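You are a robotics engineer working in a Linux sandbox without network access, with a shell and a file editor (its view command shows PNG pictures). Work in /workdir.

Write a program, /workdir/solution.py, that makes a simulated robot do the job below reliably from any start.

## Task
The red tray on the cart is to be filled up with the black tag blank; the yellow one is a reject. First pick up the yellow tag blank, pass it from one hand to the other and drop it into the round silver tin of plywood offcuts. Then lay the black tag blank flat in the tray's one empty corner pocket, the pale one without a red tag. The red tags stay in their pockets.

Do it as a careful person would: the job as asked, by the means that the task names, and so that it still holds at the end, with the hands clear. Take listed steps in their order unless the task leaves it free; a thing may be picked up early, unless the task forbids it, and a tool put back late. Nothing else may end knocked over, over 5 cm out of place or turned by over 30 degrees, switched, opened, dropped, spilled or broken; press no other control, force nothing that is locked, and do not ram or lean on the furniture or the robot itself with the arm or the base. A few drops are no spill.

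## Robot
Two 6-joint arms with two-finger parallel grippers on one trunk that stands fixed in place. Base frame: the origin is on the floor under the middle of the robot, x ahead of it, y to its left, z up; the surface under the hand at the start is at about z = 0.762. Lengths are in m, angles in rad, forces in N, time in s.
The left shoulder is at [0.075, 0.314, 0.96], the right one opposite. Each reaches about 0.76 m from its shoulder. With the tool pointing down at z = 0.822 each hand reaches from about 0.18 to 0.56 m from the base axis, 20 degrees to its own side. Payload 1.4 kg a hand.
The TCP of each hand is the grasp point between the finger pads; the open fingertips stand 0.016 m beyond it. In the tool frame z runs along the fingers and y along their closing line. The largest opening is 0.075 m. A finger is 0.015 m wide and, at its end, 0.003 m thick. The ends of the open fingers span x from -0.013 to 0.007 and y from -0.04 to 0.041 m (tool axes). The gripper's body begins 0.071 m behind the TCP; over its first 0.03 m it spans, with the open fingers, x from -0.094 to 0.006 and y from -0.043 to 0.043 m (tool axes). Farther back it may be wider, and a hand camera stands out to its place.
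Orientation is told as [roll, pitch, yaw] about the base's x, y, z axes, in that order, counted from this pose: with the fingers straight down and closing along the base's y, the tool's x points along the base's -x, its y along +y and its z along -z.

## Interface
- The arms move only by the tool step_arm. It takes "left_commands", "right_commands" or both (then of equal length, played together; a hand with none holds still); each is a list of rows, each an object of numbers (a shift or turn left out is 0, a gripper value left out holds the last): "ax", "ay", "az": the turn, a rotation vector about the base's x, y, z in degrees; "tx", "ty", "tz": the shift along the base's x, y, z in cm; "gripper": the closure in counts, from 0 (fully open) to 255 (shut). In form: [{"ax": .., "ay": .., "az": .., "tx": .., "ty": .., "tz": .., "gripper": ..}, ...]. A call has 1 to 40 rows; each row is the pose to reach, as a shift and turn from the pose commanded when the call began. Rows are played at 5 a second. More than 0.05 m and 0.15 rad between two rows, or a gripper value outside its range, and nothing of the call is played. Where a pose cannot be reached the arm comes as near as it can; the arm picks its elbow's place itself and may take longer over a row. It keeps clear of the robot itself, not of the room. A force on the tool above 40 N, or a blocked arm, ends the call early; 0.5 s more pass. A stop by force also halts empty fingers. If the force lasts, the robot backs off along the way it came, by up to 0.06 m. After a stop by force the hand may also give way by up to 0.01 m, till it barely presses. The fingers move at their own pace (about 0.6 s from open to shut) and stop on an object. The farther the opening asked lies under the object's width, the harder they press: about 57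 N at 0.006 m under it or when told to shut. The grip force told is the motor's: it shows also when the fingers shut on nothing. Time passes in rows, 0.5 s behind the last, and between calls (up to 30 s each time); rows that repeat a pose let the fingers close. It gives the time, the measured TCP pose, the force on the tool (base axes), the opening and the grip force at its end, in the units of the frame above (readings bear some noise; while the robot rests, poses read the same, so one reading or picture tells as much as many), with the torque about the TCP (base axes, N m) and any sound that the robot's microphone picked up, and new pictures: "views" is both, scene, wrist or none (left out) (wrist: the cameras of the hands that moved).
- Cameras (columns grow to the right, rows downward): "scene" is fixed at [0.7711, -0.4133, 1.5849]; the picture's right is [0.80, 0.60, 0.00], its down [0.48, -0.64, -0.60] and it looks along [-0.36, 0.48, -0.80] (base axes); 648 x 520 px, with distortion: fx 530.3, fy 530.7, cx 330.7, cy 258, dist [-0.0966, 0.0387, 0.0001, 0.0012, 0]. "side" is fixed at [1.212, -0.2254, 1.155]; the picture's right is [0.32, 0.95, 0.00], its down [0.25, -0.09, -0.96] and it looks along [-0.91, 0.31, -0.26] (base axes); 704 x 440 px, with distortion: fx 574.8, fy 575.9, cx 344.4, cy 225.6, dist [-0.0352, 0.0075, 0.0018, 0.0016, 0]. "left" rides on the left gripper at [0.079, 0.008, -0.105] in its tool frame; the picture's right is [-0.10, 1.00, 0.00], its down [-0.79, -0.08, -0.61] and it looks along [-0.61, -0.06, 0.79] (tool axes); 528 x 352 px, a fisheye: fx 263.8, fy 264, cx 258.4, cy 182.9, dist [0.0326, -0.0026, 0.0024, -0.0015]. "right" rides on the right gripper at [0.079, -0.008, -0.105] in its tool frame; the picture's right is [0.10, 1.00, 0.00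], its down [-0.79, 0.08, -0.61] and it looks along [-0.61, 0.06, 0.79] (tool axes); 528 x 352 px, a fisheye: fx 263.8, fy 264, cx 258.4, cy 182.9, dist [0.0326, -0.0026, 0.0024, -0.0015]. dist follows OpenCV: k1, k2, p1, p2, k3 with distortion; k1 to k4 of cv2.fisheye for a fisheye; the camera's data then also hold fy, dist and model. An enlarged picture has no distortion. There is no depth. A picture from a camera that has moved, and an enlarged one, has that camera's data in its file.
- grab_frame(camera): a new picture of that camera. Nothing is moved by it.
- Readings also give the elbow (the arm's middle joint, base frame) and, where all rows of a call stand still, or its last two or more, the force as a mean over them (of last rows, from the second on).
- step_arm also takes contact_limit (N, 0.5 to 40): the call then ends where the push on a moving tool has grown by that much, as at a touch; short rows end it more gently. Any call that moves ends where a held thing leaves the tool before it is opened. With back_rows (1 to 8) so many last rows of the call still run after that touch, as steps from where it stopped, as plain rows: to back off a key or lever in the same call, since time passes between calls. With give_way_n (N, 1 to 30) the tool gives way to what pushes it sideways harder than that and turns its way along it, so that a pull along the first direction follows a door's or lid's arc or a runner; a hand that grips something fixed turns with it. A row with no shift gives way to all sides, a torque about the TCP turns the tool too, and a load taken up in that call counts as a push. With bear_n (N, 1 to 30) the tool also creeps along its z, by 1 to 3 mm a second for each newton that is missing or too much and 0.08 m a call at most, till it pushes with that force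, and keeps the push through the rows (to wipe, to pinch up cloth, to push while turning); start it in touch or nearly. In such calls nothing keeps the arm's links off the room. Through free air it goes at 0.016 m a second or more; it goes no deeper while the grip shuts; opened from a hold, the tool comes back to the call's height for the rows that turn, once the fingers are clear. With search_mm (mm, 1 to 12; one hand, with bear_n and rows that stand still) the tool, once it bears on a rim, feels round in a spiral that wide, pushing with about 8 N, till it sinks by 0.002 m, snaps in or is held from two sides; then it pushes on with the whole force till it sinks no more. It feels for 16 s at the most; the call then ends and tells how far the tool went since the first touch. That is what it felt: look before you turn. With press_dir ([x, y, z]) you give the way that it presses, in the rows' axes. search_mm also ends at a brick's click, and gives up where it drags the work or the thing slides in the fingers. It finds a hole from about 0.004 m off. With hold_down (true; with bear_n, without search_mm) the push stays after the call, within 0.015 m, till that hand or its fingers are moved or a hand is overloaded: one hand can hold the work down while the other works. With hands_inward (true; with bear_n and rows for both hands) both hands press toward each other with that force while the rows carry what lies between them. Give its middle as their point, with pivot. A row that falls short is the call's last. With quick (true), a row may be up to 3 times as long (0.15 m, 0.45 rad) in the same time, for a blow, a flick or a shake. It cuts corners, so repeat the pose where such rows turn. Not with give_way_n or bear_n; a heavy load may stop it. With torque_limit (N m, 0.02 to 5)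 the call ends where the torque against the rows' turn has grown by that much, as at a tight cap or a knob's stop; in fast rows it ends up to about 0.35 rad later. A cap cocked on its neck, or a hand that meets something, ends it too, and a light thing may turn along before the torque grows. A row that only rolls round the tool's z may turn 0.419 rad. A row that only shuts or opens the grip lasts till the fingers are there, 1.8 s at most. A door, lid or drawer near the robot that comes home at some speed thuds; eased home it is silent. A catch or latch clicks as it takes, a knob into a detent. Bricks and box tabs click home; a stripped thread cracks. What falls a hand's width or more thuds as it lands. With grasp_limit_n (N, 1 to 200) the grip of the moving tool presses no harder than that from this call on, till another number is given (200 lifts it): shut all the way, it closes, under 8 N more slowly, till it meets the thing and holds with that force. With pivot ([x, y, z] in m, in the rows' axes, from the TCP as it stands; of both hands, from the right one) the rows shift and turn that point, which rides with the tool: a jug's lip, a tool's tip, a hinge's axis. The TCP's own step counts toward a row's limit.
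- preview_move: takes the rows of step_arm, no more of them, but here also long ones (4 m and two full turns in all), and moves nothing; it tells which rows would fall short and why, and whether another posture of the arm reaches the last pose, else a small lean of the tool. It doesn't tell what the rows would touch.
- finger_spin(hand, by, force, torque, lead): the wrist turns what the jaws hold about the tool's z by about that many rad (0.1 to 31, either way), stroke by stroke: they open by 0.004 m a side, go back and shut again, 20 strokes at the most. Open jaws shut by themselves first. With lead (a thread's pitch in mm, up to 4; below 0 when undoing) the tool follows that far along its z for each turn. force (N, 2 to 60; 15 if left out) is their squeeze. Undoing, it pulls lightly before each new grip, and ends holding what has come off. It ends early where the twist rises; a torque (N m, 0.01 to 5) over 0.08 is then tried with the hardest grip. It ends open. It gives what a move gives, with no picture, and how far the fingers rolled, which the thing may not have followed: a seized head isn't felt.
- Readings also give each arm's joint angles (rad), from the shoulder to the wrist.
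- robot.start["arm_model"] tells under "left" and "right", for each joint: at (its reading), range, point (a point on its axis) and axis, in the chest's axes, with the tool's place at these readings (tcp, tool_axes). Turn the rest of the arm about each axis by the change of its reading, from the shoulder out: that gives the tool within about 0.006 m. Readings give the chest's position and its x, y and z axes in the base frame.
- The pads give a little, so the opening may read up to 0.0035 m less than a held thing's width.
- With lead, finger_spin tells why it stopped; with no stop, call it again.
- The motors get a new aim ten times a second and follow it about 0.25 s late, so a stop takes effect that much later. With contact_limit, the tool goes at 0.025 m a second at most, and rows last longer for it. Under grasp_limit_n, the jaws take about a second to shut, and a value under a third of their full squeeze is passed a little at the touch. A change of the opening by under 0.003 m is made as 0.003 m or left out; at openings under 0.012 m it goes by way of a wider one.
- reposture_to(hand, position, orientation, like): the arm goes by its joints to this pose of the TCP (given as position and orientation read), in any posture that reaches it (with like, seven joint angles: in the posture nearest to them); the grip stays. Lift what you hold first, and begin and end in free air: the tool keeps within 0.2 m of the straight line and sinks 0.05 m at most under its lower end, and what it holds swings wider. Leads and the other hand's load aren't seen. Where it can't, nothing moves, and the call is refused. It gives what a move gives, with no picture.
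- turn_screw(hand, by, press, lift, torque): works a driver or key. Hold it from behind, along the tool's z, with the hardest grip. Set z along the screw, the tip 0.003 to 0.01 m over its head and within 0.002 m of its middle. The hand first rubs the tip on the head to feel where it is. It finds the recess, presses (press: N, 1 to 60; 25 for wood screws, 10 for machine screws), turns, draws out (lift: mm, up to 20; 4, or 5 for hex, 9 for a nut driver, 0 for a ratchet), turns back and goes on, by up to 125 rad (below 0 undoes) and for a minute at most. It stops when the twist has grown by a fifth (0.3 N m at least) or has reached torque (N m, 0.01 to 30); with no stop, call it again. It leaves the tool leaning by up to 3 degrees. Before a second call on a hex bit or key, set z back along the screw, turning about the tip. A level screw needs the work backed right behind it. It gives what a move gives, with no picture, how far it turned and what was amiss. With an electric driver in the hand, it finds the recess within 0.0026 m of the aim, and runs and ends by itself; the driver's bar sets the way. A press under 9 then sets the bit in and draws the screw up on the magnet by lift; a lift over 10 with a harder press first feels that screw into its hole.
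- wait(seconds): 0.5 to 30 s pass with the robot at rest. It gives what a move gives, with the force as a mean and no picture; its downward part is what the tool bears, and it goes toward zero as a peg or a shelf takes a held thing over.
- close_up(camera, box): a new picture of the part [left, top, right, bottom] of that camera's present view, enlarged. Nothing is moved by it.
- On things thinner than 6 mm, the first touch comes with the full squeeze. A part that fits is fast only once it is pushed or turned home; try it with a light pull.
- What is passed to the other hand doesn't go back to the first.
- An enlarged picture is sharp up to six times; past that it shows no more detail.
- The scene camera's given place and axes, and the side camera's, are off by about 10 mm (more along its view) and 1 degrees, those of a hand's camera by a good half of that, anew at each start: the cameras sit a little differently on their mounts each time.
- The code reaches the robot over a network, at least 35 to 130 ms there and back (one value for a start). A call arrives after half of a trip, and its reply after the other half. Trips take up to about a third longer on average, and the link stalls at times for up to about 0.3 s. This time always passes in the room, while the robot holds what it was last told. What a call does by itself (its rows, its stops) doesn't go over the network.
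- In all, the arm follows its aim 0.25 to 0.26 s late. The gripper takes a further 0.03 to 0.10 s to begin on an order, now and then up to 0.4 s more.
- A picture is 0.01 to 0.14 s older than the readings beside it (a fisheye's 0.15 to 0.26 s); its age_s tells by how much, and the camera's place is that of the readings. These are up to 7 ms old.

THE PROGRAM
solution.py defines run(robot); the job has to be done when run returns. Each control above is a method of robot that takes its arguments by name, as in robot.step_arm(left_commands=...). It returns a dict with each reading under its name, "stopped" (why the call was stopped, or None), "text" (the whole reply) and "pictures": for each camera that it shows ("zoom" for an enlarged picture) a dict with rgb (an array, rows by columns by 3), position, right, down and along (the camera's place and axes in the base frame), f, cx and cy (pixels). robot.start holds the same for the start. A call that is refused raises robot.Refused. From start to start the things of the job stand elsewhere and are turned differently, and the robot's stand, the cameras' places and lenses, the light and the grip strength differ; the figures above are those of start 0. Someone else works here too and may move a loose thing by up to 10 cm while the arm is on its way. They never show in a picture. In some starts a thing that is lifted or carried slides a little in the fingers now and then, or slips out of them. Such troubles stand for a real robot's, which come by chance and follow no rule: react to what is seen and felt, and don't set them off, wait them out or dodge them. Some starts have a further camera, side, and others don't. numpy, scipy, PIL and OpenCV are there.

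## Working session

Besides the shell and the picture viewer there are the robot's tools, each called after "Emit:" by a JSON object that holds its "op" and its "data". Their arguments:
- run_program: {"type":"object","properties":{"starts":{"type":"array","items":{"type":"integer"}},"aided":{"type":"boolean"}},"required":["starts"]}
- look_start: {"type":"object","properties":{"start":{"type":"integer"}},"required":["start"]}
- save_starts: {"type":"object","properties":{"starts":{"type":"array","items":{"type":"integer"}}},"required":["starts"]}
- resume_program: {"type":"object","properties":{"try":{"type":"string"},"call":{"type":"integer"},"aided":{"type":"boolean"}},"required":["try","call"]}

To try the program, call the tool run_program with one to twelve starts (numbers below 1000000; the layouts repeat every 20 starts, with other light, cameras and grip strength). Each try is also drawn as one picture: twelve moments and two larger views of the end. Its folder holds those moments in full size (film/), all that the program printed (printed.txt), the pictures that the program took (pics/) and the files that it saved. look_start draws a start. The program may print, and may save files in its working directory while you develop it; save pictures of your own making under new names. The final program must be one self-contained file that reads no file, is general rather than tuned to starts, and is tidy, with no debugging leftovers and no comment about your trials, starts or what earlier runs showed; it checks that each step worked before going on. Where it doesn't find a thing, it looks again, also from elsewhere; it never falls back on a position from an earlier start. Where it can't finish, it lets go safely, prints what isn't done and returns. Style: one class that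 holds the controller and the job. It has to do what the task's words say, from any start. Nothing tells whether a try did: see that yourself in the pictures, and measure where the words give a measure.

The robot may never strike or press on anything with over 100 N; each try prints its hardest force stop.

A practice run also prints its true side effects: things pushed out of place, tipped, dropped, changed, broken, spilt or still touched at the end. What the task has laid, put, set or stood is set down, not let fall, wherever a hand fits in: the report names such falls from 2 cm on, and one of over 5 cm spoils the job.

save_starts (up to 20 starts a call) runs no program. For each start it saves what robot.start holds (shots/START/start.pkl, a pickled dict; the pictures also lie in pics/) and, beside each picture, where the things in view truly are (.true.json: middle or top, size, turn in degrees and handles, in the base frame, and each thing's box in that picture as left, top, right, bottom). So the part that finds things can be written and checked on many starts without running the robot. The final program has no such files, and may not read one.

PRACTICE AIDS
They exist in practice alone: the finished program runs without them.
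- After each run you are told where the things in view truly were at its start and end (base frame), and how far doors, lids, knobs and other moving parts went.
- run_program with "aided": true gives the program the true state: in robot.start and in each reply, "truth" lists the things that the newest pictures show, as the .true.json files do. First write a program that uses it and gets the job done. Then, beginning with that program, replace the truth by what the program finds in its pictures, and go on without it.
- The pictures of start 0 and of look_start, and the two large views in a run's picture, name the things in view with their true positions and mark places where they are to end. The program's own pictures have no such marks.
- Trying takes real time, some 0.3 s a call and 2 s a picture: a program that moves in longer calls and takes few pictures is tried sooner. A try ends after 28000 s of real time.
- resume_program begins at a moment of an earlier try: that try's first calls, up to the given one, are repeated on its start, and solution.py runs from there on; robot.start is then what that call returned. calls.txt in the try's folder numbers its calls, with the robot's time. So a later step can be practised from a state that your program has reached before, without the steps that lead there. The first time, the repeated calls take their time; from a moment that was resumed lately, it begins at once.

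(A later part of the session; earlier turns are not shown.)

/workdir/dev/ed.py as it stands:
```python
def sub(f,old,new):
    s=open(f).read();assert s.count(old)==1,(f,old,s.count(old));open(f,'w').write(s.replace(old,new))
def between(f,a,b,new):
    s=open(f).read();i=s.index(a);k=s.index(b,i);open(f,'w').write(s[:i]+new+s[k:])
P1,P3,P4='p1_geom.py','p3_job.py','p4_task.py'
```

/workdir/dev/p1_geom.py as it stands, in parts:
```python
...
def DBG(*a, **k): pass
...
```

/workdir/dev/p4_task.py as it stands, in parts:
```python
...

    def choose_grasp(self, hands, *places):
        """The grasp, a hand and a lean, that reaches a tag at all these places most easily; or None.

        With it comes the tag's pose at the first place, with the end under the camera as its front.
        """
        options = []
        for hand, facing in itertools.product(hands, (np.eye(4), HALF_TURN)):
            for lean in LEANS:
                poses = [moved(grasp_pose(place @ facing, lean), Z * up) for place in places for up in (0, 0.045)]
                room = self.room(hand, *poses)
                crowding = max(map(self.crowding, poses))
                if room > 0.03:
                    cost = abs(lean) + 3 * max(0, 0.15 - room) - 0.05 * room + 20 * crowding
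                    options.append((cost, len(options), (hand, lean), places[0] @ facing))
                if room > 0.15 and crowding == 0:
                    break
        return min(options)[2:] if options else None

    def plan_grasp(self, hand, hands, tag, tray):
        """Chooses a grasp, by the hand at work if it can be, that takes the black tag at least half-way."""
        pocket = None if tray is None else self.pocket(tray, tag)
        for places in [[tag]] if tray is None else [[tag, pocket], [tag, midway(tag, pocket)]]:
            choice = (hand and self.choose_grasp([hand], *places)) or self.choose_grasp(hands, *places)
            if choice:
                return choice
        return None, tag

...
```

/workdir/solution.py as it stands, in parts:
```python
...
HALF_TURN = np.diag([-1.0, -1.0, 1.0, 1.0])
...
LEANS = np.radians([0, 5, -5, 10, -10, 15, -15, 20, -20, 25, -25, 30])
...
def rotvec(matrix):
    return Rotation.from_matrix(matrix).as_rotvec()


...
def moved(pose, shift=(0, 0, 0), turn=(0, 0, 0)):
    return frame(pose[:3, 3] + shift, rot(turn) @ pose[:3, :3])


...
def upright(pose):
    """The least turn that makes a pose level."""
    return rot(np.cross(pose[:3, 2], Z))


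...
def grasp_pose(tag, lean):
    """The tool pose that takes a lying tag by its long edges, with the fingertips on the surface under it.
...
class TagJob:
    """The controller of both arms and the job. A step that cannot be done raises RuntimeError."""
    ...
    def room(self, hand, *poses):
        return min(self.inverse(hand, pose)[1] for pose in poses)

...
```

View /workdir/dev/v319.png

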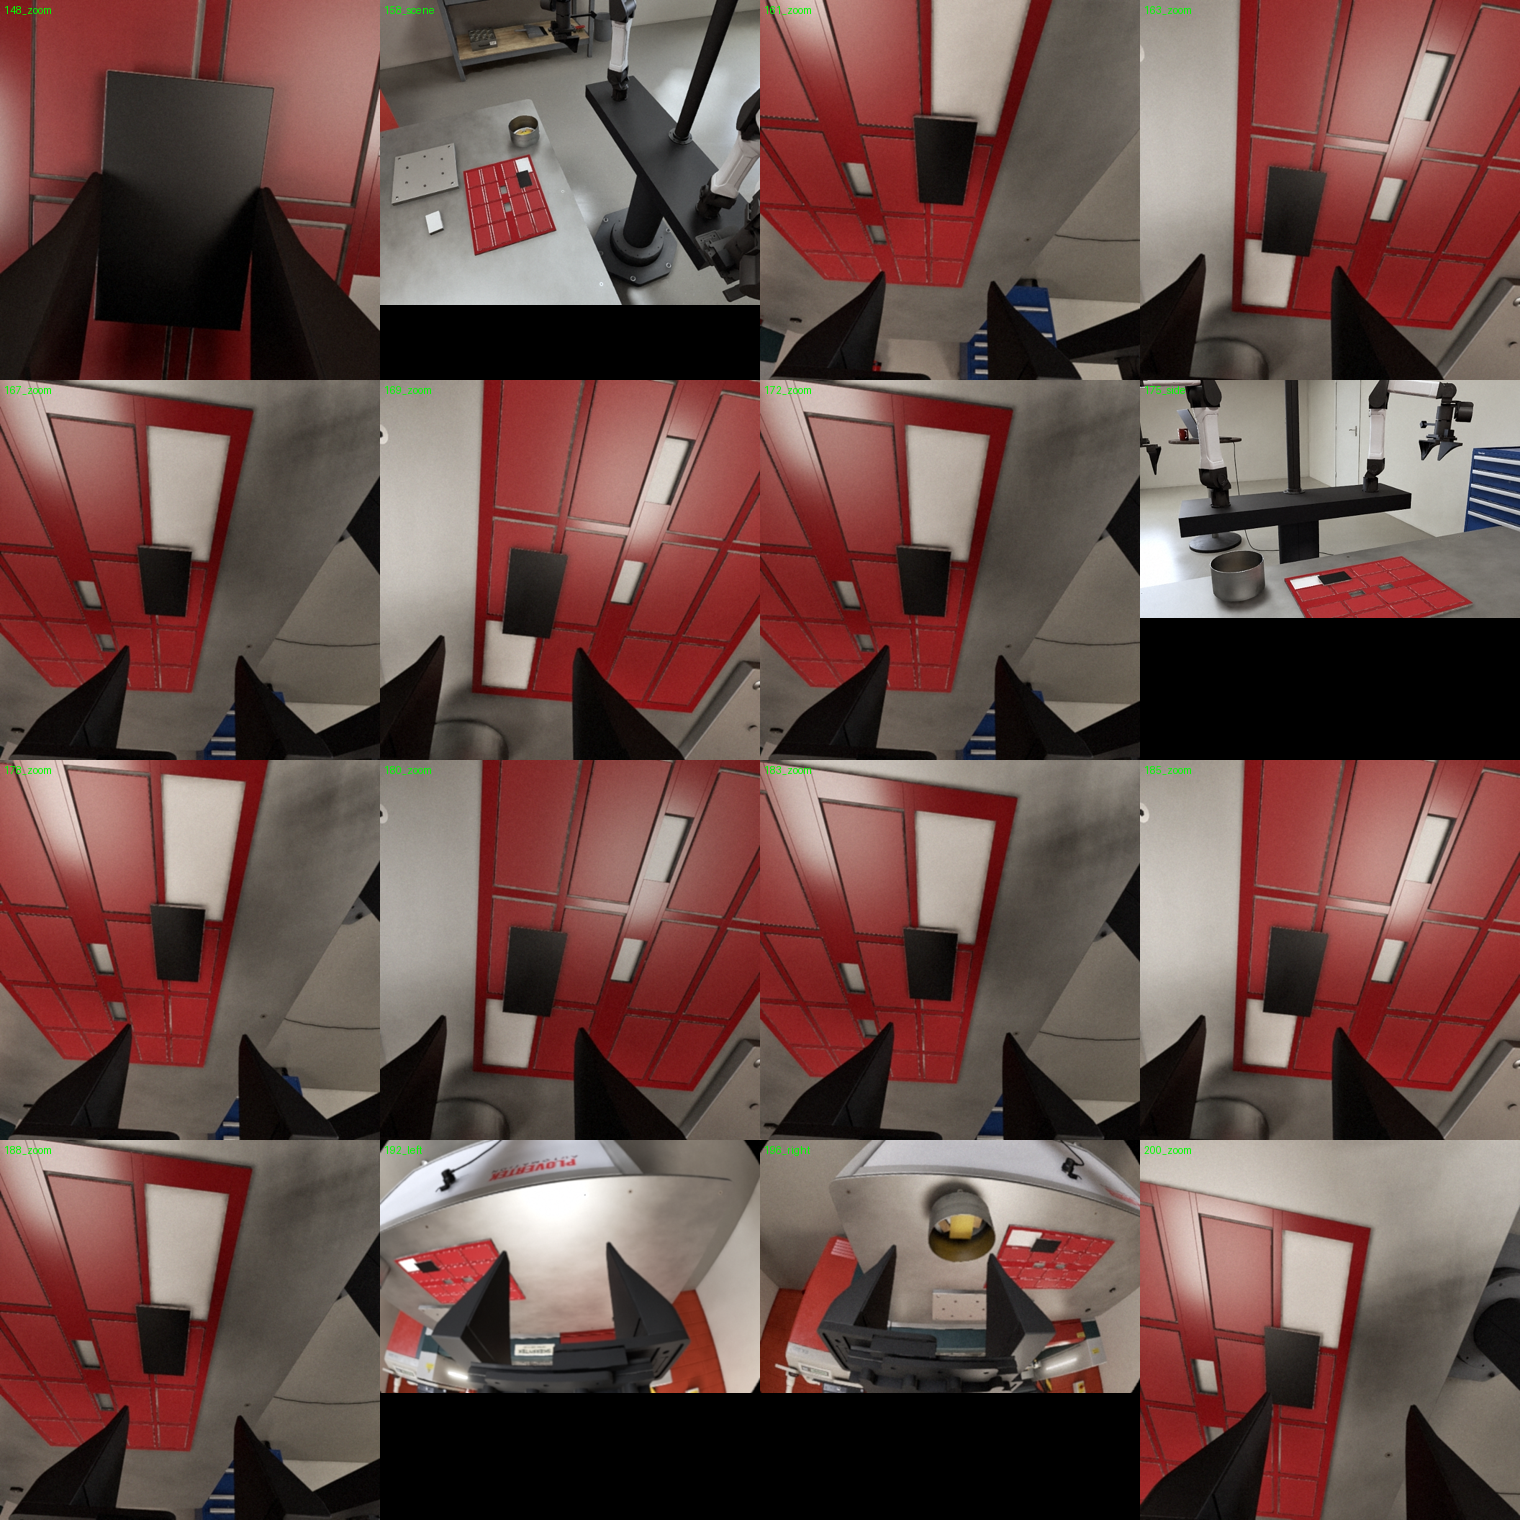

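```bash
cd /workdir && cp solution.py dev/final_v1.py; cd dev; cat build.sh final.sh; cat dbg.py; cat ed.py; grep -n "DBG" p3_job.py p4_task.py | head -80; sed -n 448,482p ../solution.py; sed -n 530,652p ../solution.py
```

```text
#!/bin/bash
# build.sh exp -> p1+p3+exp+dbg ; build.sh -> p1+p3+p4+dbg
cd /workdir/dev
if [ "$1" = "" ]; then cat p1_geom.py p3_job.py p4_task.py dbg.py > ../solution.py; else cat p1_geom.py p3_job.py "$@" dbg.py > ../solution.py; fi
python3 -m py_compile ../solution.py
#!/bin/bash
# clean build -> $1 (default ../solution.py)
cd /workdir/dev
OUT=${1:-../solution.py}
cat p1_geom.py p3_job.py p4_task.py | grep -vE '^\s*DBG\(|^def DBG' > $OUT
python3 -m py_compile $OUT && grep -c DBG $OUT; wc -l $OUT; awk 'length>120{print FILENAME": "FNR": "length}' $OUT


# ---- development trailer
import pickle as _pk, sys as _sys
np.set_printoptions(precision=2, suppress=True, linewidth=200)
_LOG = []
_R = {}
def _slim(o):
    if isinstance(o, dict) and 'rgb' in o:
        return {k: (np.clip(v, 0, 255).astype(np.uint8) if k in ('rgb', 'free') else v) for k, v in o.items()}
    if isinstance(o, (tuple, list)): return [_slim(v) for v in o]
    return o
def DBG(*a, **k):
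    job = _R.get('job')
    t = job.state['time_s'] if job else 0
    print(f'[{t:.0f}|{len(_LOG)}]', *[np.round(v, 3) if isinstance(v, (float, np.floating)) else v for v in a])
    _LOG.append((a, {n: _slim(v) for n, v in k.items()}, {n: v for n, v in job.state.items() if n not in ('pictures', 'arm_model')} if job else None))
_init = TagJob.__init__
def _i2(self, robot):
    _init(self, robot); _R['job'] = self
TagJob.__init__ = _i2
_run = run
def run(robot):
    import io, contextlib, traceback
    with open('dbg.txt', 'w') as f, contextlib.redirect_stdout(f):
        try: _run(robot)
        except BaseException: traceback.print_exc(file=f)
        finally:
            j = _R['job']; _pk.dump((_LOG, j.mount_error, j.mount, j.gains), open('log.pkl', 'wb'))
    print(''.join(open('dbg.txt').readlines()[-2:])[-400:])
def sub(f,old,new):
    s=open(f).read();assert s.count(old)==1,(f,old,s.count(old));open(f,'w').write(s.replace(old,new))
def between(f,a,b,new):
    s=open(f).read();i=s.index(a);k=s.index(b,i);open(f,'w').write(s[:i]+new+s[k:])
P1,P3,P4='p1_geom.py','p3_job.py','p4_task.py'
p3_job.py:115:                DBG("STOPPED", self.state["stopped"], self.state["text"][:300])
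p3_job.py:247:        DBG("calib", hand, answer[:3] * 1000, np.degrees(answer[3]), residue * 1000, views=(shut, wide), pixels=pixels)
p4_task.py:26:            DBG("tin sighting", None if tin is None else tin[:3, 3] * 1000)
p4_task.py:39:            DBG("sighting", colour, None if tag is None else tag[:3, 3] * 1000, view=view, tag=tag)
p4_task.py:52:        DBG("  seek", len(rough), view=view, tag=rough[0] if rough else None)
p4_task.py:87:            DBG("pocket sighting", self.tray[:3, 3] * 1000, None if patch is None else patch[:3, 3] * 1000, view=view, tray=self.tray, tag=patch)
p4_task.py:154:                DBG("grasp", grasp)
p4_task.py:190:            DBG("close in", height, shift * 1000, np.degrees(turn))
p4_task.py:212:            DBG("down", shift * 1000, np.degrees(turn), stalled * 1000, self.state[hand + "_wrist_force"])
p4_task.py:255:            DBG("gripped", self.opening(hand), self.state[hand + "_wrist_force"])
p4_task.py:306:            DBG("pinch view", away, tag[:3, 3] * 1000, np.degrees(rotvec(tag[:3, :3])))
p4_task.py:311:        DBG("in", view=self.look_at(taker, apply(tag, outline(0.1, 0.1))), tag=tag)
p4_task.py:312:        DBG("before", self.tool(taker)[:3, 3] * 1000)
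p4_task.py:314:        DBG("pinched", self.opening(taker), self.tool(taker)[:3, 3] * 1000)
p4_task.py:320:        DBG("meeting", meeting[:3, 3], side)
p4_task.py:376:                DBG("release", gap(self.tool(hand), self.drop_pose(hand, held, tin))[0] * 1000, self.state[hand + "_wrist_force"])
p4_task.py:378:                DBG("released", self.state[hand + "_wrist_force"], self.see_tin(hand, tin)[1] is None)
p4_task.py:395:        DBG("yellow area", area / (TAG_L * TAG_W))
p4_task.py:444:                DBG("   fine", (inv(pocket) @ self.tool(hand) @ held)[:3, 3] * 1000, np.degrees(rotvec((inv(pocket) @ self.tool(hand) @ held)[:3, :3])), margin * 1000, low * 1000, self.state[hand + "_wrist_force"])
p4_task.py:467:        DBG("regrip?", self.room(grasp[0], pose), self.crowding(pose) * 1000)
p4_task.py:488:        DBG("seating", (inv(self.pocket(tray, tag)) @ tag)[:3, 3] * 1000, margin * 1000, heights * 1000)
p4_task.py:536:            DBG(__import__("traceback").format_exc())
    return view["pose"][:3, :3] @ unit(np.r_[(pixel - (view["cx"], view["cy"])) / view["f"], 1])


def hand_parts(opening):
    """Convex parts that cover the fingers and the gripper's body, in the tool frame."""
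    inner = opening / 2
    tip = [(x, inner + y, TIP_Z) for x in (TIP_BACK, TIP_FRONT) for y in (0, 0.003)]
    knuckle = [(x, inner + y, -0.008) for x in (-0.026, 0.008) for y in (0, 0.009)]
    root = [(x, inner + y, -0.04) for x in (-0.065, 0.01) for y in (0, 0.026)]
    slide = [(x, inner + y, -0.06) for x in (-0.094, 0.01) for y in (0, 0.03)]
    body = [(x, y, z) for x in (-0.094, -0.02) for y in (-0.06, 0.06) for z in (-0.09, -0.044)]
    finger = [np.array(part) for part in (tip + knuckle, knuckle + root, root + slide)]
    return finger + [part * (1, -1, 1) for part in finger] + [np.array(body)]


def grasp_pose(tag, lean):
    """The tool pose that takes a lying tag by its long edges, with the fingertips on the surface under it.

    The camera stands over the tag's front end; a lean above zero lowers it.
    """
    axes = np.diag([1.0, -1.0, -1.0]) @ rot(-Y * lean)
    corner = np.array([np.interp(lean, (-0.05, 0.05), (TIP_BACK, TIP_FRONT)), 0, TIP_Z])
    return tag @ frame(Z * (TIP_PLAY - TAG_T) - axes @ corner, axes)


def pinch_pose(tag, side, away=0.0):
    """The tool pose that pinches the faces of a tag's front end; side (1 or -1) is the camera's side.

    As away grows to 1, the hand draws back and tilts, so that its camera sees the tag's top face.
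    """
    return (tag @ frame((TAG_L / 2 + TIP_Z - 0.02 + 0.08 * away, 0.003 * side, 0.04 * away - TAG_T / 2))
            @ frame(axes=rot(-Y * 0.6 * away) @ np.c_[Y * side, -Z * side, -X]))


def seating(pocket, tag):
            link = link @ frame(point - turn @ point, turn)
        pose = link @ chain["tool"]
        return pose, np.vstack([np.cross(axes, pose[:3, 3] - points).T, np.transpose(axes)])

    def inverse(self, hand, pose, seed=None):
        """Joint angles for a tool pose, and how far they stay from the limits (below 0: out of reach)."""
        chain = self.chain[hand]
        if seed is None:
            offset = pose[:3, 3] - chain["point"][0]
            seed = np.array([np.arctan2(offset[1], offset[0]) * chain["axis"][0][2], 0.7, 1.2, 1.0, 1.57, 0])
            roll = rotvec(self.forward(hand, seed)[0][:3, :3].T @ pose[:3, :3])[2]
            seed[5] = roll * chain["axis"][5] @ chain["tool"][:3, 2]
        joints, weights = seed.copy(), np.repeat([1, 0.2], 3)
        for _ in range(30):
            reached, slopes = self.forward(hand, joints)
            miss, slopes = np.concatenate(gap(reached, pose)) * weights, slopes * weights[:, None]
            if np.linalg.norm(miss) < 2e-5:
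                room = np.minimum(joints - chain["range"][:, 0], chain["range"][:, 1] - joints)
                return joints, min(room.min(), 0.5 * (joints[2] - 0.15))
            step = np.linalg.solve(slopes.T @ slopes + 1e-5 * np.eye(6), slopes.T @ miss)
            joints += step * min(1, 0.4 / np.abs(step).max())
            joints[2] = max(joints[2], 0.05)
        return joints, -1.0

    def room(self, hand, *poses):
        return min(self.inverse(hand, pose)[1] for pose in poses)

    # ------------------------------------------------------------ motion

    def play(self, paths, grips=None, **options):
        """Sends lists of tool poses, one a row, for one or both hands. Tells whether all were played."""
        count = max(map(len, paths.values()))
        for first in range(0, count, 40):
            commands, ends = {}, {}
            for hand, path in paths.items():
                rows = commands[hand + "_commands"] = []
                for index in range(first, min(first + 40, count)):
                    ends[hand] = path[min(index, len(path) - 1)]
                    shift, turn = gap(self.aim[hand], ends[hand])
                    values = np.r_[shift * 100, np.degrees(turn)].tolist()
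                    rows.append(dict(zip(("tx", "ty", "tz", "ax", "ay", "az"), values)))
                    if grips and hand in grips:
                        rows[-1]["gripper"] = round(255 * (1 - grips[hand] / OPENING))
            self.state = self.robot.step_arm(**commands, **options)
            if self.state["stopped"]:
                self.aim.update({hand: self.tool(hand) for hand in paths})
                return False
            self.aim.update(ends)
        return True

    def grip(self, hand, opening, rows=5):
        return self.play({hand: [self.aim[hand]] * rows}, {hand: opening})

    def straight(self, start, end, step=0.02):
        shift, turn = gap(start, end)
        count = int(max(np.linalg.norm(shift) / step, np.linalg.norm(turn) / 0.1)) + 1
        return [moved(start, shift * k, turn * k) for k in np.arange(1, count + 1) / count]

    def swing(self, hand, pose):
        """A path on which all joints turn evenly, easing in and out."""
        start, _ = self.inverse(hand, self.aim[hand], self.joints(hand))
        end, room = self.inverse(hand, pose)
        if room < 0:
            raise RuntimeError(f"a pose is out of the {hand} hand's reach")
        coarse = [self.forward(hand, start + (end - start) * k)[0] for k in np.linspace(0, 1, 11)]
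        steps = np.array([np.linalg.norm(gap(a, b), axis=1) for a, b in zip(coarse, coarse[1:])])
        count = int((10 * steps.max(0) / (0.028, 0.09)).max()) + 2
        eased = 0.5 - 0.5 * np.cos(np.pi * np.arange(1, count + 1) / count)
        return [self.forward(hand, start + (end - start) * k)[0] for k in eased]

    def travel(self, **poses):
        return self.play({hand: self.swing(hand, pose) for hand, pose in poses.items()})

    def nudge(self, hand, shift, turn=(0, 0, 0), step=0.02, **options):
        """Shifts and turns a hand's aim."""
        return self.play({hand: self.straight(self.aim[hand], moved(self.aim[hand], shift, turn), step)}, **options)

    def reach(self, hand, pose, within=0.003, tries=4, step=0.02):
        """Goes straight to a pose and pushes on till the readings, which trail the aim, are there."""
        for _ in range(tries):
            shift, turn = gap(self.tool(hand), pose)
            if max(np.linalg.norm(shift), 0.06 * np.linalg.norm(turn)) < within:
                break
            if not self.nudge(hand, shift, turn, step):
                return False
        return True

    def advance(self, hand, pose, thing, within=0.003, tries=4):
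        """Reaches a pose that was measured from a level thing. Returns where that should show now, or None.

        How much the thing seems to be tilted tells how the hand's readings are askew.
        """
        shift = pose[:3, 3] - self.tool(hand)[:3, 3]
        drift = upright(thing) @ shift - shift
        return moved(thing, drift) if self.reach(hand, moved(pose, drift), within, tries, 0.015) else None

    def rise(self, hand, height=0.89):
        """Lifts a hand straight up, as far towards this height as it reaches."""
        start = self.tool(hand)
        for share in (1.0, 0.7, 0.4):
            pose = moved(start, Z * share * (height - start[2, 3]))
            if height > start[2, 3] and self.inverse(hand, pose, self.joints(hand))[1] > 0:
                self.play({hand: self.straight(self.aim[hand], pose)})
                return

    def hover(self, hand, pose, height):
        """Travels to a pose above the given one, drawn back towards the shoulder as far as is needed."""
        inward = unit((self.chain[hand]["point"][0] - pose[:3, 3]) * (1, 1, 0))
        for back in np.arange(0, 0.13, 0.02):
            above = moved(pose, Z * height + inward * back)
            if self.room(hand, above) > 0.05:
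                break
        return self.travel(**{hand: above})

    def park(self, *hands):
        """Takes hands up and aside, out of the fixed cameras' way."""
        for hand in hands:
            self.rise(hand)
        for _ in range(2):
            if self.travel(**{hand: frame((0.19, 0.51 * SIDE[hand], 1.02), DOWN) for hand in hands}):
                break

    # ------------------------------------------------------------ cameras
```

```bash
cd /workdir/dev && cat > trace_grasp.py <<'E'

# ---- dev trace of grasp options
_cg = TagJob.choose_grasp
def _cg2(self, hands, *places):
    out = _cg(self, hands, *places)
    DBG("choose", hands, [p[:3, 3] * 1000 for p in places], np.degrees(rotvec(upright(places[0]))), "tin", self.tin[:3, 3] * 1000, "->", out and (out[0], round(float(out[1][1, 0]), 2)), places=places, tin=self.tin, chain=self.chain)
    if len(places) > 1:
        for hand, facing in itertools.product(hands, (np.eye(4), HALF_TURN)):
            row = []
            for lean in sorted(LEANS):
                poses = [moved(grasp_pose(place @ facing, lean), Z * up) for place in places for up in (0, 0.045)]
                row.append(f"{np.degrees(lean):.0f}:{self.room(hand, *poses):.2f}/{1000 * max(map(self.crowding, poses)):.0f}")
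            DBG("     ", hand, round(float((places[0] @ facing)[1, 0]), 1), " ".join(row))
    return out
TagJob.choose_grasp = _cg2
E
./build.sh p4_task.py trace_grasp.py; sed -n 86,92p ../solution.py
```

```text
def midway(start, end):
    return moved(start, *(part / 2 for part in gap(start, end)))


def upright(pose):
    """The least turn that makes a pose level."""
```

Emit:
{"op": "run_program", "data": {"starts": [319]}}

```text
start 319: the program ran to its end; ended at 412 s after 271 calls; force stops 0; side effects: none; picture: runs/027_start319/film.png
truly, at the start (base frame, m): yellow tag blank middle [0.55, 0.246, 0.764], turned 139.0 degrees; offcut tin middle [0.484, -0.294, 0.797], turned 86.0 degrees; black tag blank middle [0.55, -0.015, 0.771], turned -90.0 degrees; red tray corner pocket top [0.526, -0.139, 0.766], turned -90.0 degrees; plywood offcut middle [0.462, -0.32, 0.769], turned -40.0 degrees; red tag blank middle [0.526, -0.056, 0.768], turned -90.0 degrees; plywood offcut middle [0.502, -0.323, 0.769], turned 32.0 degrees; red tag blank middle [0.581, -0.139, 0.768], turned -90.0 degrees; red tag blank middle [0.527, 0.026, 0.768], turned -90.0 degrees; red tag blank middle [0.581, -0.056, 0.768], turned -90.0 degrees; red tag blank middle [0.582, 0.026, 0.768], turned -90.0 degrees; red tag blank middle [0.527, 0.109, 0.768], turned -90.0 degrees; red tray middle [0.62, -0.015, 0.765], turned -90.0 degrees; red tag blank middle [0.658, -0.139, 0.768], turned -90.0 degrees
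truly, at the end (base frame, m): yellow tag blank middle [0.494, -0.29, 0.774], turned -180.0 degrees; offcut tin middle [0.484, -0.294, 0.797], turned 86.0 degrees; black tag blank middle [0.525, -0.139, 0.768], turned -90.0 degrees; red tray corner pocket top [0.526, -0.138, 0.766], turned -90.0 degrees; plywood offcut middle [0.462, -0.32, 0.769], turned -40.0 degrees; plywood offcut middle [0.502, -0.323, 0.769], turned 32.0 degrees
[404|290] seating [-0.32 -0.57 -0.19] 0.921 [-0.08 -0.22 -0.3  -0.16]
Done: the yellow tag blank is in the tin, and the black one lies in the tray's corner pocket.
```

```bash
cd /workdir && grep -n "sighting black" runs/027_start319/dbg.txt | head -3; awk '/sighting black/{f=1} f' runs/027_start319/dbg.txt | grep -vE "down|close in|fine|seek" | cut -c1-260 | head -90
```

```text
56:[122|55] sighting black [564.   8. 772.]
109:[181|100] sighting black [559. -48. 772.]
147:[244|138] sighting black [547. -62. 772.]
[122|55] sighting black [564.   8. 772.]
[122|56] choose ('left', 'right') [array([564.,   8., 772.]), array([ 540.5, -120. ,  769. ])] [0. 0. 0.] tin [ 502. -260.  832.] -> (('right', np.float64(-0.4363323129985824)), 1.0)
[122|57]       left 1.0 -25:-1.00/43 -20:-1.00/34 -15:-1.00/32 -10:-1.00/29 -5:-1.00/22 0:-1.00/14 5:-1.00/6 10:-1.00/0 15:-1.00/0 20:-1.00/0 25:-1.00/0 30:-1.00/0
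[122|58]       left -1.0 -25:-1.00/0 -20:-1.00/0 -15:-1.00/0 -10:-1.00/0 -5:-1.00/0 0:-1.00/0 5:-1.00/0 10:-1.00/0 15:-1.00/0 20:-1.00/0 25:-1.00/0 30:-1.00/0
[122|59]       right 1.0 -25:0.09/43 -20:-1.00/34 -15:-1.00/32 -10:-1.00/29 -5:-1.00/22 0:-1.00/14 5:-1.00/6 10:-1.00/0 15:-1.00/0 20:-1.00/0 25:-1.00/0 30:-1.00/0
[122|60]       right -1.0 -25:-1.00/0 -20:-1.00/0 -15:-1.00/0 -10:-1.00/0 -5:-1.00/0 0:-1.00/0 5:-1.00/0 10:-1.00/0 15:-1.00/0 20:-1.00/0 25:-1.00/0 30:-1.00/0
[122|61] grasp ('right', np.float64(-0.4363323129985824))
[134|63]   tag black  236 [42, 73, 45, 73] True [233, 233, 233]
[134|64]   tray [(266, 363), (491, 575)] True
[134|65] choose ['right'] [array([548.72, -13.44, 765.47]), array([ 529.79, -138.16,  769.15])] [ 1.8  -0.63  0.  ] tin [ 502. -260.  832.] -> (('right', np.float64(-0.3490658503988659)), 1.0)
[134|66]       right 1.0 -25:0.15/44 -20:0.14/43 -15:-1.00/35 -10:-1.00/27 -5:-1.00/18 0:-1.00/15 5:-1.00/10 10:-1.00/4 15:-1.00/0 20:-1.00/0 25:-1.00/0 30:-1.00/0
[134|67]       right -1.0 -25:-1.00/0 -20:-1.00/0 -15:-1.00/0 -10:-1.00/0 -5:-1.00/0 0:-1.00/0 5:-1.00/0 10:-1.00/0 15:-1.00/0 20:-1.00/0 25:-1.00/0 30:-1.00/0
[134|68] grasp ('right', np.float64(-0.3490658503988659))
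[140|69]   tag black  236 [45, 73, 45, 70] True 
[142|71]   tag black  236 [45, 73, 45, 70] True 
[144|73]   tag black  236 [45, 73, 45, 70] True 
[145|76]   tag black  236 [45, 73, 45, 72] True 
[146|78]   tag black  236 [45, 73, 45, 68] True 
[147|80]   tag black  236 [45, 72, 45, 72] True 
[148|82]   tag black  236 [45, 71, 45, 72] True 
[150|84]   tag black  236 [45, 71, 45, 72] True 
[151|86]   tag black  236 [45, 71, 45, 72] True 
[152|88]   tag black  236 [45, 72, 45, 71] True 
[153|90]   tag black  236 [45, 71, 45, 72] True 
[154|92]   tag black  236 [45, 72, 45, 73] True 
[155|94]   tag black  236 [45, 72, 45, 72] True 
[158|95]   tag black  185 [45, 48, 45, 45] True [182, 183, 181, 125, 128, 92, 132, 92, 121, 68, 124, 130, 183, 116, 112]
[158|96] gripped 0.045 [-0.1, -2.7, 5.8]
[163|97]   tag black  185 [44, 48, 45, 47] True [178, 177, 182, 122, 101, 96, 95, 71, 106, 78, 125, 125, 184, 108, 103]
[163|98] regrip? 0.313 34.004
[170|99] STOPPED stopped in row 5 (right hand): the force on the tool changed by as much as was asked; the commanded pose now lies on the row's line, as far along as the tool got time_s: 169.5
left_position: [0.1829, 0.5017, 1.006]
left_orientation: [-0.019, -0.002, 0.008]
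left_wrist_force: [0.2, -1.1, 0.1]
left_ft_torque: [0.03, -0.01, 0.02]
left_grip_width: 0.0749
left_finger_force: 0.0
left_joint angles: [-0.888, -0.023, 0.0, 1.744, 1.433, 1.557, -0.881]
left_elbow: [0.06
[181|100] sighting black [559. -48. 772.]
[181|101] choose ('left', 'right') [array([559., -48., 772.]), array([ 537.5, -120. ,  769. ])] [0. 0. 0.] tin [ 502. -260.  832.] -> (('right', np.float64(0.5235987755982988)), -1.0)
[181|102]       left 1.0 -25:-1.00/43 -20:-1.00/33 -15:-1.00/30 -10:-1.00/27 -5:-1.00/22 0:-1.00/14 5:-1.00/6 10:-1.00/0 15:-1.00/0 20:-1.00/0 25:-1.00/0 30:-1.00/0
[181|103]       left -1.0 -25:-1.00/0 -20:-1.00/0 -15:-1.00/0 -10:-1.00/0 -5:-1.00/0 0:-1.00/0 5:-1.00/0 10:-1.00/0 15:-1.00/0 20:-1.00/0 25:-1.00/0 30:-1.00/0
[181|104]       right 1.0 -25:0.19/43 -20:0.17/33 -15:0.16/30 -10:-1.00/27 -5:-1.00/22 0:-1.00/14 5:-1.00/6 10:-1.00/0 15:-1.00/0 20:-1.00/0 25:-1.00/0 30:-1.00/0
[181|105]       right -1.0 -25:-1.00/0 -20:-1.00/0 -15:-1.00/0 -10:-1.00/0 -5:-1.00/0 0:-1.00/0 5:-1.00/0 10:-1.00/0 15:-1.00/0 20:-1.00/0 25:-1.00/0 30:0.11/0
[181|106] grasp ('right', np.float64(0.5235987755982988))
[193|108]   tag black  236 [45, 73, 45, 73] True [236, 236, 148]
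[193|109]   tray [(256, 449), (500, 765)] True
[193|110] choose ['right'] [array([547.18, -62.87, 765.68]), array([ 530.61, -133.76,  766.52])] [-0.19  0.93  0.  ] tin [ 502. -260.  832.] -> (('right', np.float64(0.0)), 1.0)
[193|111]       right -1.0 -25:-1.00/0 -20:-1.00/0 -15:-1.00/0 -10:-1.00/0 -5:-1.00/0 0:-1.00/0 5:-1.00/0 10:-1.00/0 15:-1.00/0 20:0.15/0 25:0.25/0 30:0.31/0
[193|112]       right 1.0 -25:0.26/45 -20:0.24/41 -15:0.22/39 -10:0.20/33 -5:0.17/24 0:0.14/16 5:-1.00/14 10:-1.00/9 15:-1.00/3 20:-1.00/0 25:-1.00/0 30:-1.00/0
[193|113] grasp ('right', np.float64(0.0))
[203|115]   tag black  236 [39, 73, 45, 73] True [230, 230, 230]
[203|116]   tray [(259, 335), (409, 586)] True
[203|117] choose ['right'] [array([543.17, -75.15, 764.92]), array([ 526.43, -142.74,  767.64])] [ 3.43 -0.44  0.  ] tin [ 502. -260.  832.] -> (('right', np.float64(0.4363323129985824)), -1.0)
[203|118]       right 1.0 -25:0.27/42 -20:0.25/41 -15:0.23/36 -10:0.20/27 -5:0.16/22 0:0.01/16 5:-1.00/10 10:-1.00/5 15:-1.00/1 20:-1.00/0 25:-1.00/0 30:-1.00/0
[203|119]       right -1.0 -25:-1.00/0 -20:-1.00/0 -15:-1.00/0 -10:-1.00/0 -5:-1.00/0 0:-1.00/0 5:-1.00/0 10:-1.00/0 15:-1.00/0 20:-1.00/0 25:0.21/0 30:0.28/0
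[203|120] grasp ('right', np.float64(0.4363323129985824))
[214|122]   tag black  236 [45, 73, 45, 73] True [236, 236, 236]
[214|123]   tray [(246, 441), (481, 711)] True
[214|124] choose ['right'] [array([546.07, -61.89, 765.75]), array([ 529.47, -133.66,  767.17])] [-0.13  0.53  0.  ] tin [ 502. -260.  832.] -> (('right', np.float64(0.0)), 1.0)
[214|125]       right -1.0 -25:-1.00/0 -20:-1.00/0 -15:-1.00/0 -10:-1.00/0 -5:-1.00/0 0:-1.00/0 5:-1.00/0 10:-1.00/0 15:-1.00/0 20:0.12/0 25:0.24/0 30:0.30/0
[214|126]       right 1.0 -25:0.27/44 -20:0.25/40 -15:0.23/38 -10:0.20/32 -5:0.18/24 0:0.11/16 5:-1.00/14 10:-1.00/8 15:-1.00/3 20:-1.00/0 25:-1.00/0 30:-1.00/0
[214|127] grasp ('right', np.float64(0.0))
[224|129]   tag black  236 [37, 73, 45, 73] True [227, 228, 227]
[224|130]   tray [(258, 335), (415, 582)] True
[224|131] choose ['right'] [array([543.94, -75.54, 765.1 ]), array([ 527.2 , -143.09,  767.89])] [ 3.37 -0.59  0.  ] tin [ 502. -260.  832.] -> (('right', np.float64(0.4363323129985824)), -1.0)
[224|132]       right 1.0 -25:0.27/43 -20:0.25/42 -15:0.23/36 -10:0.20/27 -5:0.15/22 0:-1.00/16 5:-1.00/10 10:-1.00/5 15:-1.00/0 20:-1.00/0 25:-1.00/0 30:-1.00/0
[224|133]       right -1.0 -25:-1.00/0 -20:-1.00/0 -15:-1.00/0 -10:-1.00/0 -5:-1.00/0 0:-1.00/0 5:-1.00/0 10:-1.00/0 15:-1.00/0 20:-1.00/0 25:0.19/0 30:0.27/0
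[224|134] grasp ('right', np.float64(0.4363323129985824))
[236|136]   tag black  236 [45, 73, 45, 73] True [236, 236, 236]
[236|137]   tray [(232, 444), (491, 717)] True
[244|138] sighting black [547. -62. 772.]
[244|139] choose ('left', 'right') [array([547., -62., 772.]), array([ 525.5, -126. ,  769. ])] [0. 0. 0.] tin [ 502. -260.  832.] -> (('right', np.float64(0.4363323129985824)), -1.0)
[244|140]       left 1.0 -25:-1.00/43 -20:-1.00/33 -15:-1.00/27 -10:-1.00/24 -5:-1.00/22 0:-1.00/14 5:-1.00/7 10:-1.00/1 15:-1.00/0 20:-1.00/0 25:-1.00/0 30:-1.00/0
[244|141]       left -1.0 -25:-1.00/0 -20:-1.00/0 -15:-1.00/0 -10:-1.00/0 -5:-1.00/0 0:-1.00/0 5:-1.00/0 10:-1.00/0 15:-1.00/0 20:-1.00/0 25:-1.00/0 30:-1.00/0
[244|142]       right 1.0 -25:0.21/43 -20:0.20/33 -15:0.18/27 -10:0.15/24 -5:0.13/22 0:0.02/14 5:-1.00/7 10:-1.00/1 15:-1.00/0 20:-1.00/0 25:-1.00/0 30:-1.00/0
[244|143]       right -1.0 -25:-1.00/0 -20:-1.00/0 -15:-1.00/0 -10:-1.00/0 -5:-1.00/0 0:-1.00/0 5:-1.00/0 10:-1.00/0 15:-1.00/0 20:-1.00/0 25:0.22/0 30:0.30/0
[244|144] grasp ('right', np.float64(0.4363323129985824))
[255|146]   tag black  236 [45, 73, 45, 73] True [236, 236, 236]
[255|147]   tray [(207, 424), (526, 779)] True
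[255|148] choose ['right'] [array([547.31, -62.35, 765.15]), array([ 530.51, -133.77,  766.59])] [-0.23  0.77 -0.  ] tin [ 502. -260.  832.] -> (('right', np.float64(0.0)), 1.0)
[255|149]       right -1.0 -25:-1.00/0 -20:-1.00/0 -15:-1.00/0 -10:-1.00/0 -5:-1.00/0 0:-1.00/0 5:-1.00/0 10:-1.00/0 15:-1.00/0 20:0.13/0 25:0.24/0 30:0.31/0
[255|150]       right 1.0 -25:0.27/45 -20:0.25/41 -15:0.23/39 -10:0.20/33 -5:0.18/24 0:0.13/16 5:-1.00/14 10:-1.00/9 15:-1.00/3 20:-1.00/0 25:-1.00/0 30:-1.00/0
[255|151] grasp ('right', np.float64(0.0))
[266|153]   tag black  236 [39, 73, 45, 73] True [228, 228, 230]
[266|154]   tray [(266, 336), (417, 585)] True
[266|155] choose ['right'] [array([544.09, -74.87, 765.62]), array([ 527.28, -142.58,  767.93])] [ 3.23 -0.96  0.  ] tin [ 502. -260.  832.] -> (('right', np.float64(0.4363323129985824)), -1.0)
[266|156]       right 1.0 -25:0.27/43 -20:0.25/42 -15:0.23/36 -10:0.20/27 -5:0.12/22 0:-1.00/16 5:-1.00/10 10:-1.00/5 15:-1.00/0 20:-1.00/0 25:-1.00/0 30:-1.00/0
[266|157]       right -1.0 -25:-1.00/0 -20:-1.00/0 -15:-1.00/0 -10:-1.00/0 -5:-1.00/0 0:-1.00/0 5:-1.00/0 10:-1.00/0 15:-1.00/0 20:-1.00/0 25:0.17/0 30:0.26/0
```

```bash
cd /workdir/dev && grep -n "choose_grasp\|crowding" p3_job.py p4_task.py && python3 - <<'E'
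from ed import *
between(P4,'    def choose_grasp(','    def plan_grasp(','''    def choose_grasp(self, hands, places, turn_cost=0.0):
        """The grasp, a hand and a lean, that reaches a tag at all these places most easily; or None.

        With it comes the tag's pose at the first place, with the end under the camera as its front.
        turn_cost counts against swapping the tag's ends.
        """
        options = []
        for hand, (facing, toll) in itertools.product(hands, ((np.eye(4), 0.0), (HALF_TURN, turn_cost))):
            for lean in LEANS:
                poses = [moved(grasp_pose(place @ facing, lean), Z * up) for place in places for up in (0, 0.045)]
                room = self.room(hand, *poses)
                crowding = max(map(self.crowding, poses))
                if room > 0.03:
                    cost = toll + abs(lean) + 3 * max(0, 0.15 - room) - 0.05 * room + 40 * crowding
                    options.append((cost, len(options), (hand, lean), places[0] @ facing))
                if room > 0.15 and crowding == 0:
                    break
        return min(options)[2:] if options else None

''')
sub(P4,'''        """Chooses a grasp, by the hand at work if it can be, that takes the black tag at least half-way."""
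''','''        """Chooses a grasp that takes the black tag at least half-way.

        A hand that is at work stays so if it can, and turns round only for a clear gain, as each of
        its postures shows the tag in a slightly different place.
        """
''')
sub(P4,'(hand and self.choose_grasp([hand], *places)) or self.choose_grasp(hands, *places)','(hand and self.choose_grasp([hand], places, 0.3)) or self.choose_grasp(hands, places)')
sub('trace_grasp.py','def _cg2(self, hands, *places):\n    out = _cg(self, hands, *places)','def _cg2(self, hands, places, t=0.0):\n    out = _cg(self, hands, places, t)')
E
grep -n "choose_grasp" p4_task.py; ./build.sh; cat sm.sh d.sh
for d in ../runs/02[0-4]_*; do echo -n "$(basename $d) $(grep -c '\] grasp' $d/dbg.txt) "; done
```

```text
p4_task.py:113:    def crowding(self, pose):
p4_task.py:118:    def choose_grasp(self, hands, *places):
p4_task.py:128:                crowding = max(map(self.crowding, poses))
p4_task.py:130:                    cost = abs(lean) + 3 * max(0, 0.15 - room) - 0.05 * room + 20 * crowding
p4_task.py:132:                if room > 0.15 and crowding == 0:
p4_task.py:140:            choice = (hand and self.choose_grasp([hand], *places)) or self.choose_grasp(hands, *places)
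p4_task.py:287:                        crowding = max(0, 0.2 - np.linalg.norm(gap(tag, self.tin)[0][:2]))
p4_task.py:289:                            options.append((min(both, 0.3) - 5 * crowding + x - 0.2 * abs(y), len(options), tag, side))
p4_task.py:466:        cramped = self.room(grasp[0], pose) < 0 or self.crowding(pose) > 0.012
p4_task.py:467:        DBG("regrip?", self.room(grasp[0], pose), self.crowding(pose) * 1000)
118:    def choose_grasp(self, hands, places, turn_cost=0.0):
145:            choice = (hand and self.choose_grasp([hand], places, 0.3)) or self.choose_grasp(hands, places)
#!/bin/bash
# summary of runs: sm.sh 013 [pattern]
for d in /workdir/runs/$1_start*; do echo "== $(basename $d) fine:$(grep -c ' fine ' $d/dbg.txt) $(tail -1 $d/dbg.txt | cut -c1-9)"; grep -E "${2:-tag.*False|tray.*False|STOPPED|None|INJECT|seating|Error|File|Not done}" $d/dbg.txt | grep -v released | sed 's/  */ /g; s/\[ /[/g; s/np.float64//g' | cut -c1-130 | head -${3:-14}; done
#!/bin/bash
cat /workdir/runs/$1/dbg.txt | sed 's/  */ /g; s/\[ /[/g; s/np.float64//g; s/array//g' | cut -c1-${2:-200}
020_start100 4 020_start101 6 020_start102 4 020_start103 4 020_start104 4 020_start105 6 020_start106 6 020_start107 4 020_start108 4 020_start109 4 020_start110 4 020_start111 6 021_start121 4 021_start122 6 021_start125 4 021_start127 4 021_start128 4 021_start129 4 022_start112 4 022_start113 4 022_start114 4 022_start115 4 022_start116 4 022_start117 4 022_start118 6 022_start119 7 022_start142 5 022_start145 4 024_start200 6 024_start203 4 024_start206 4 024_start207 4 024_start208 4 024_start210 6 024_start213 4 024_start217 4 
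```

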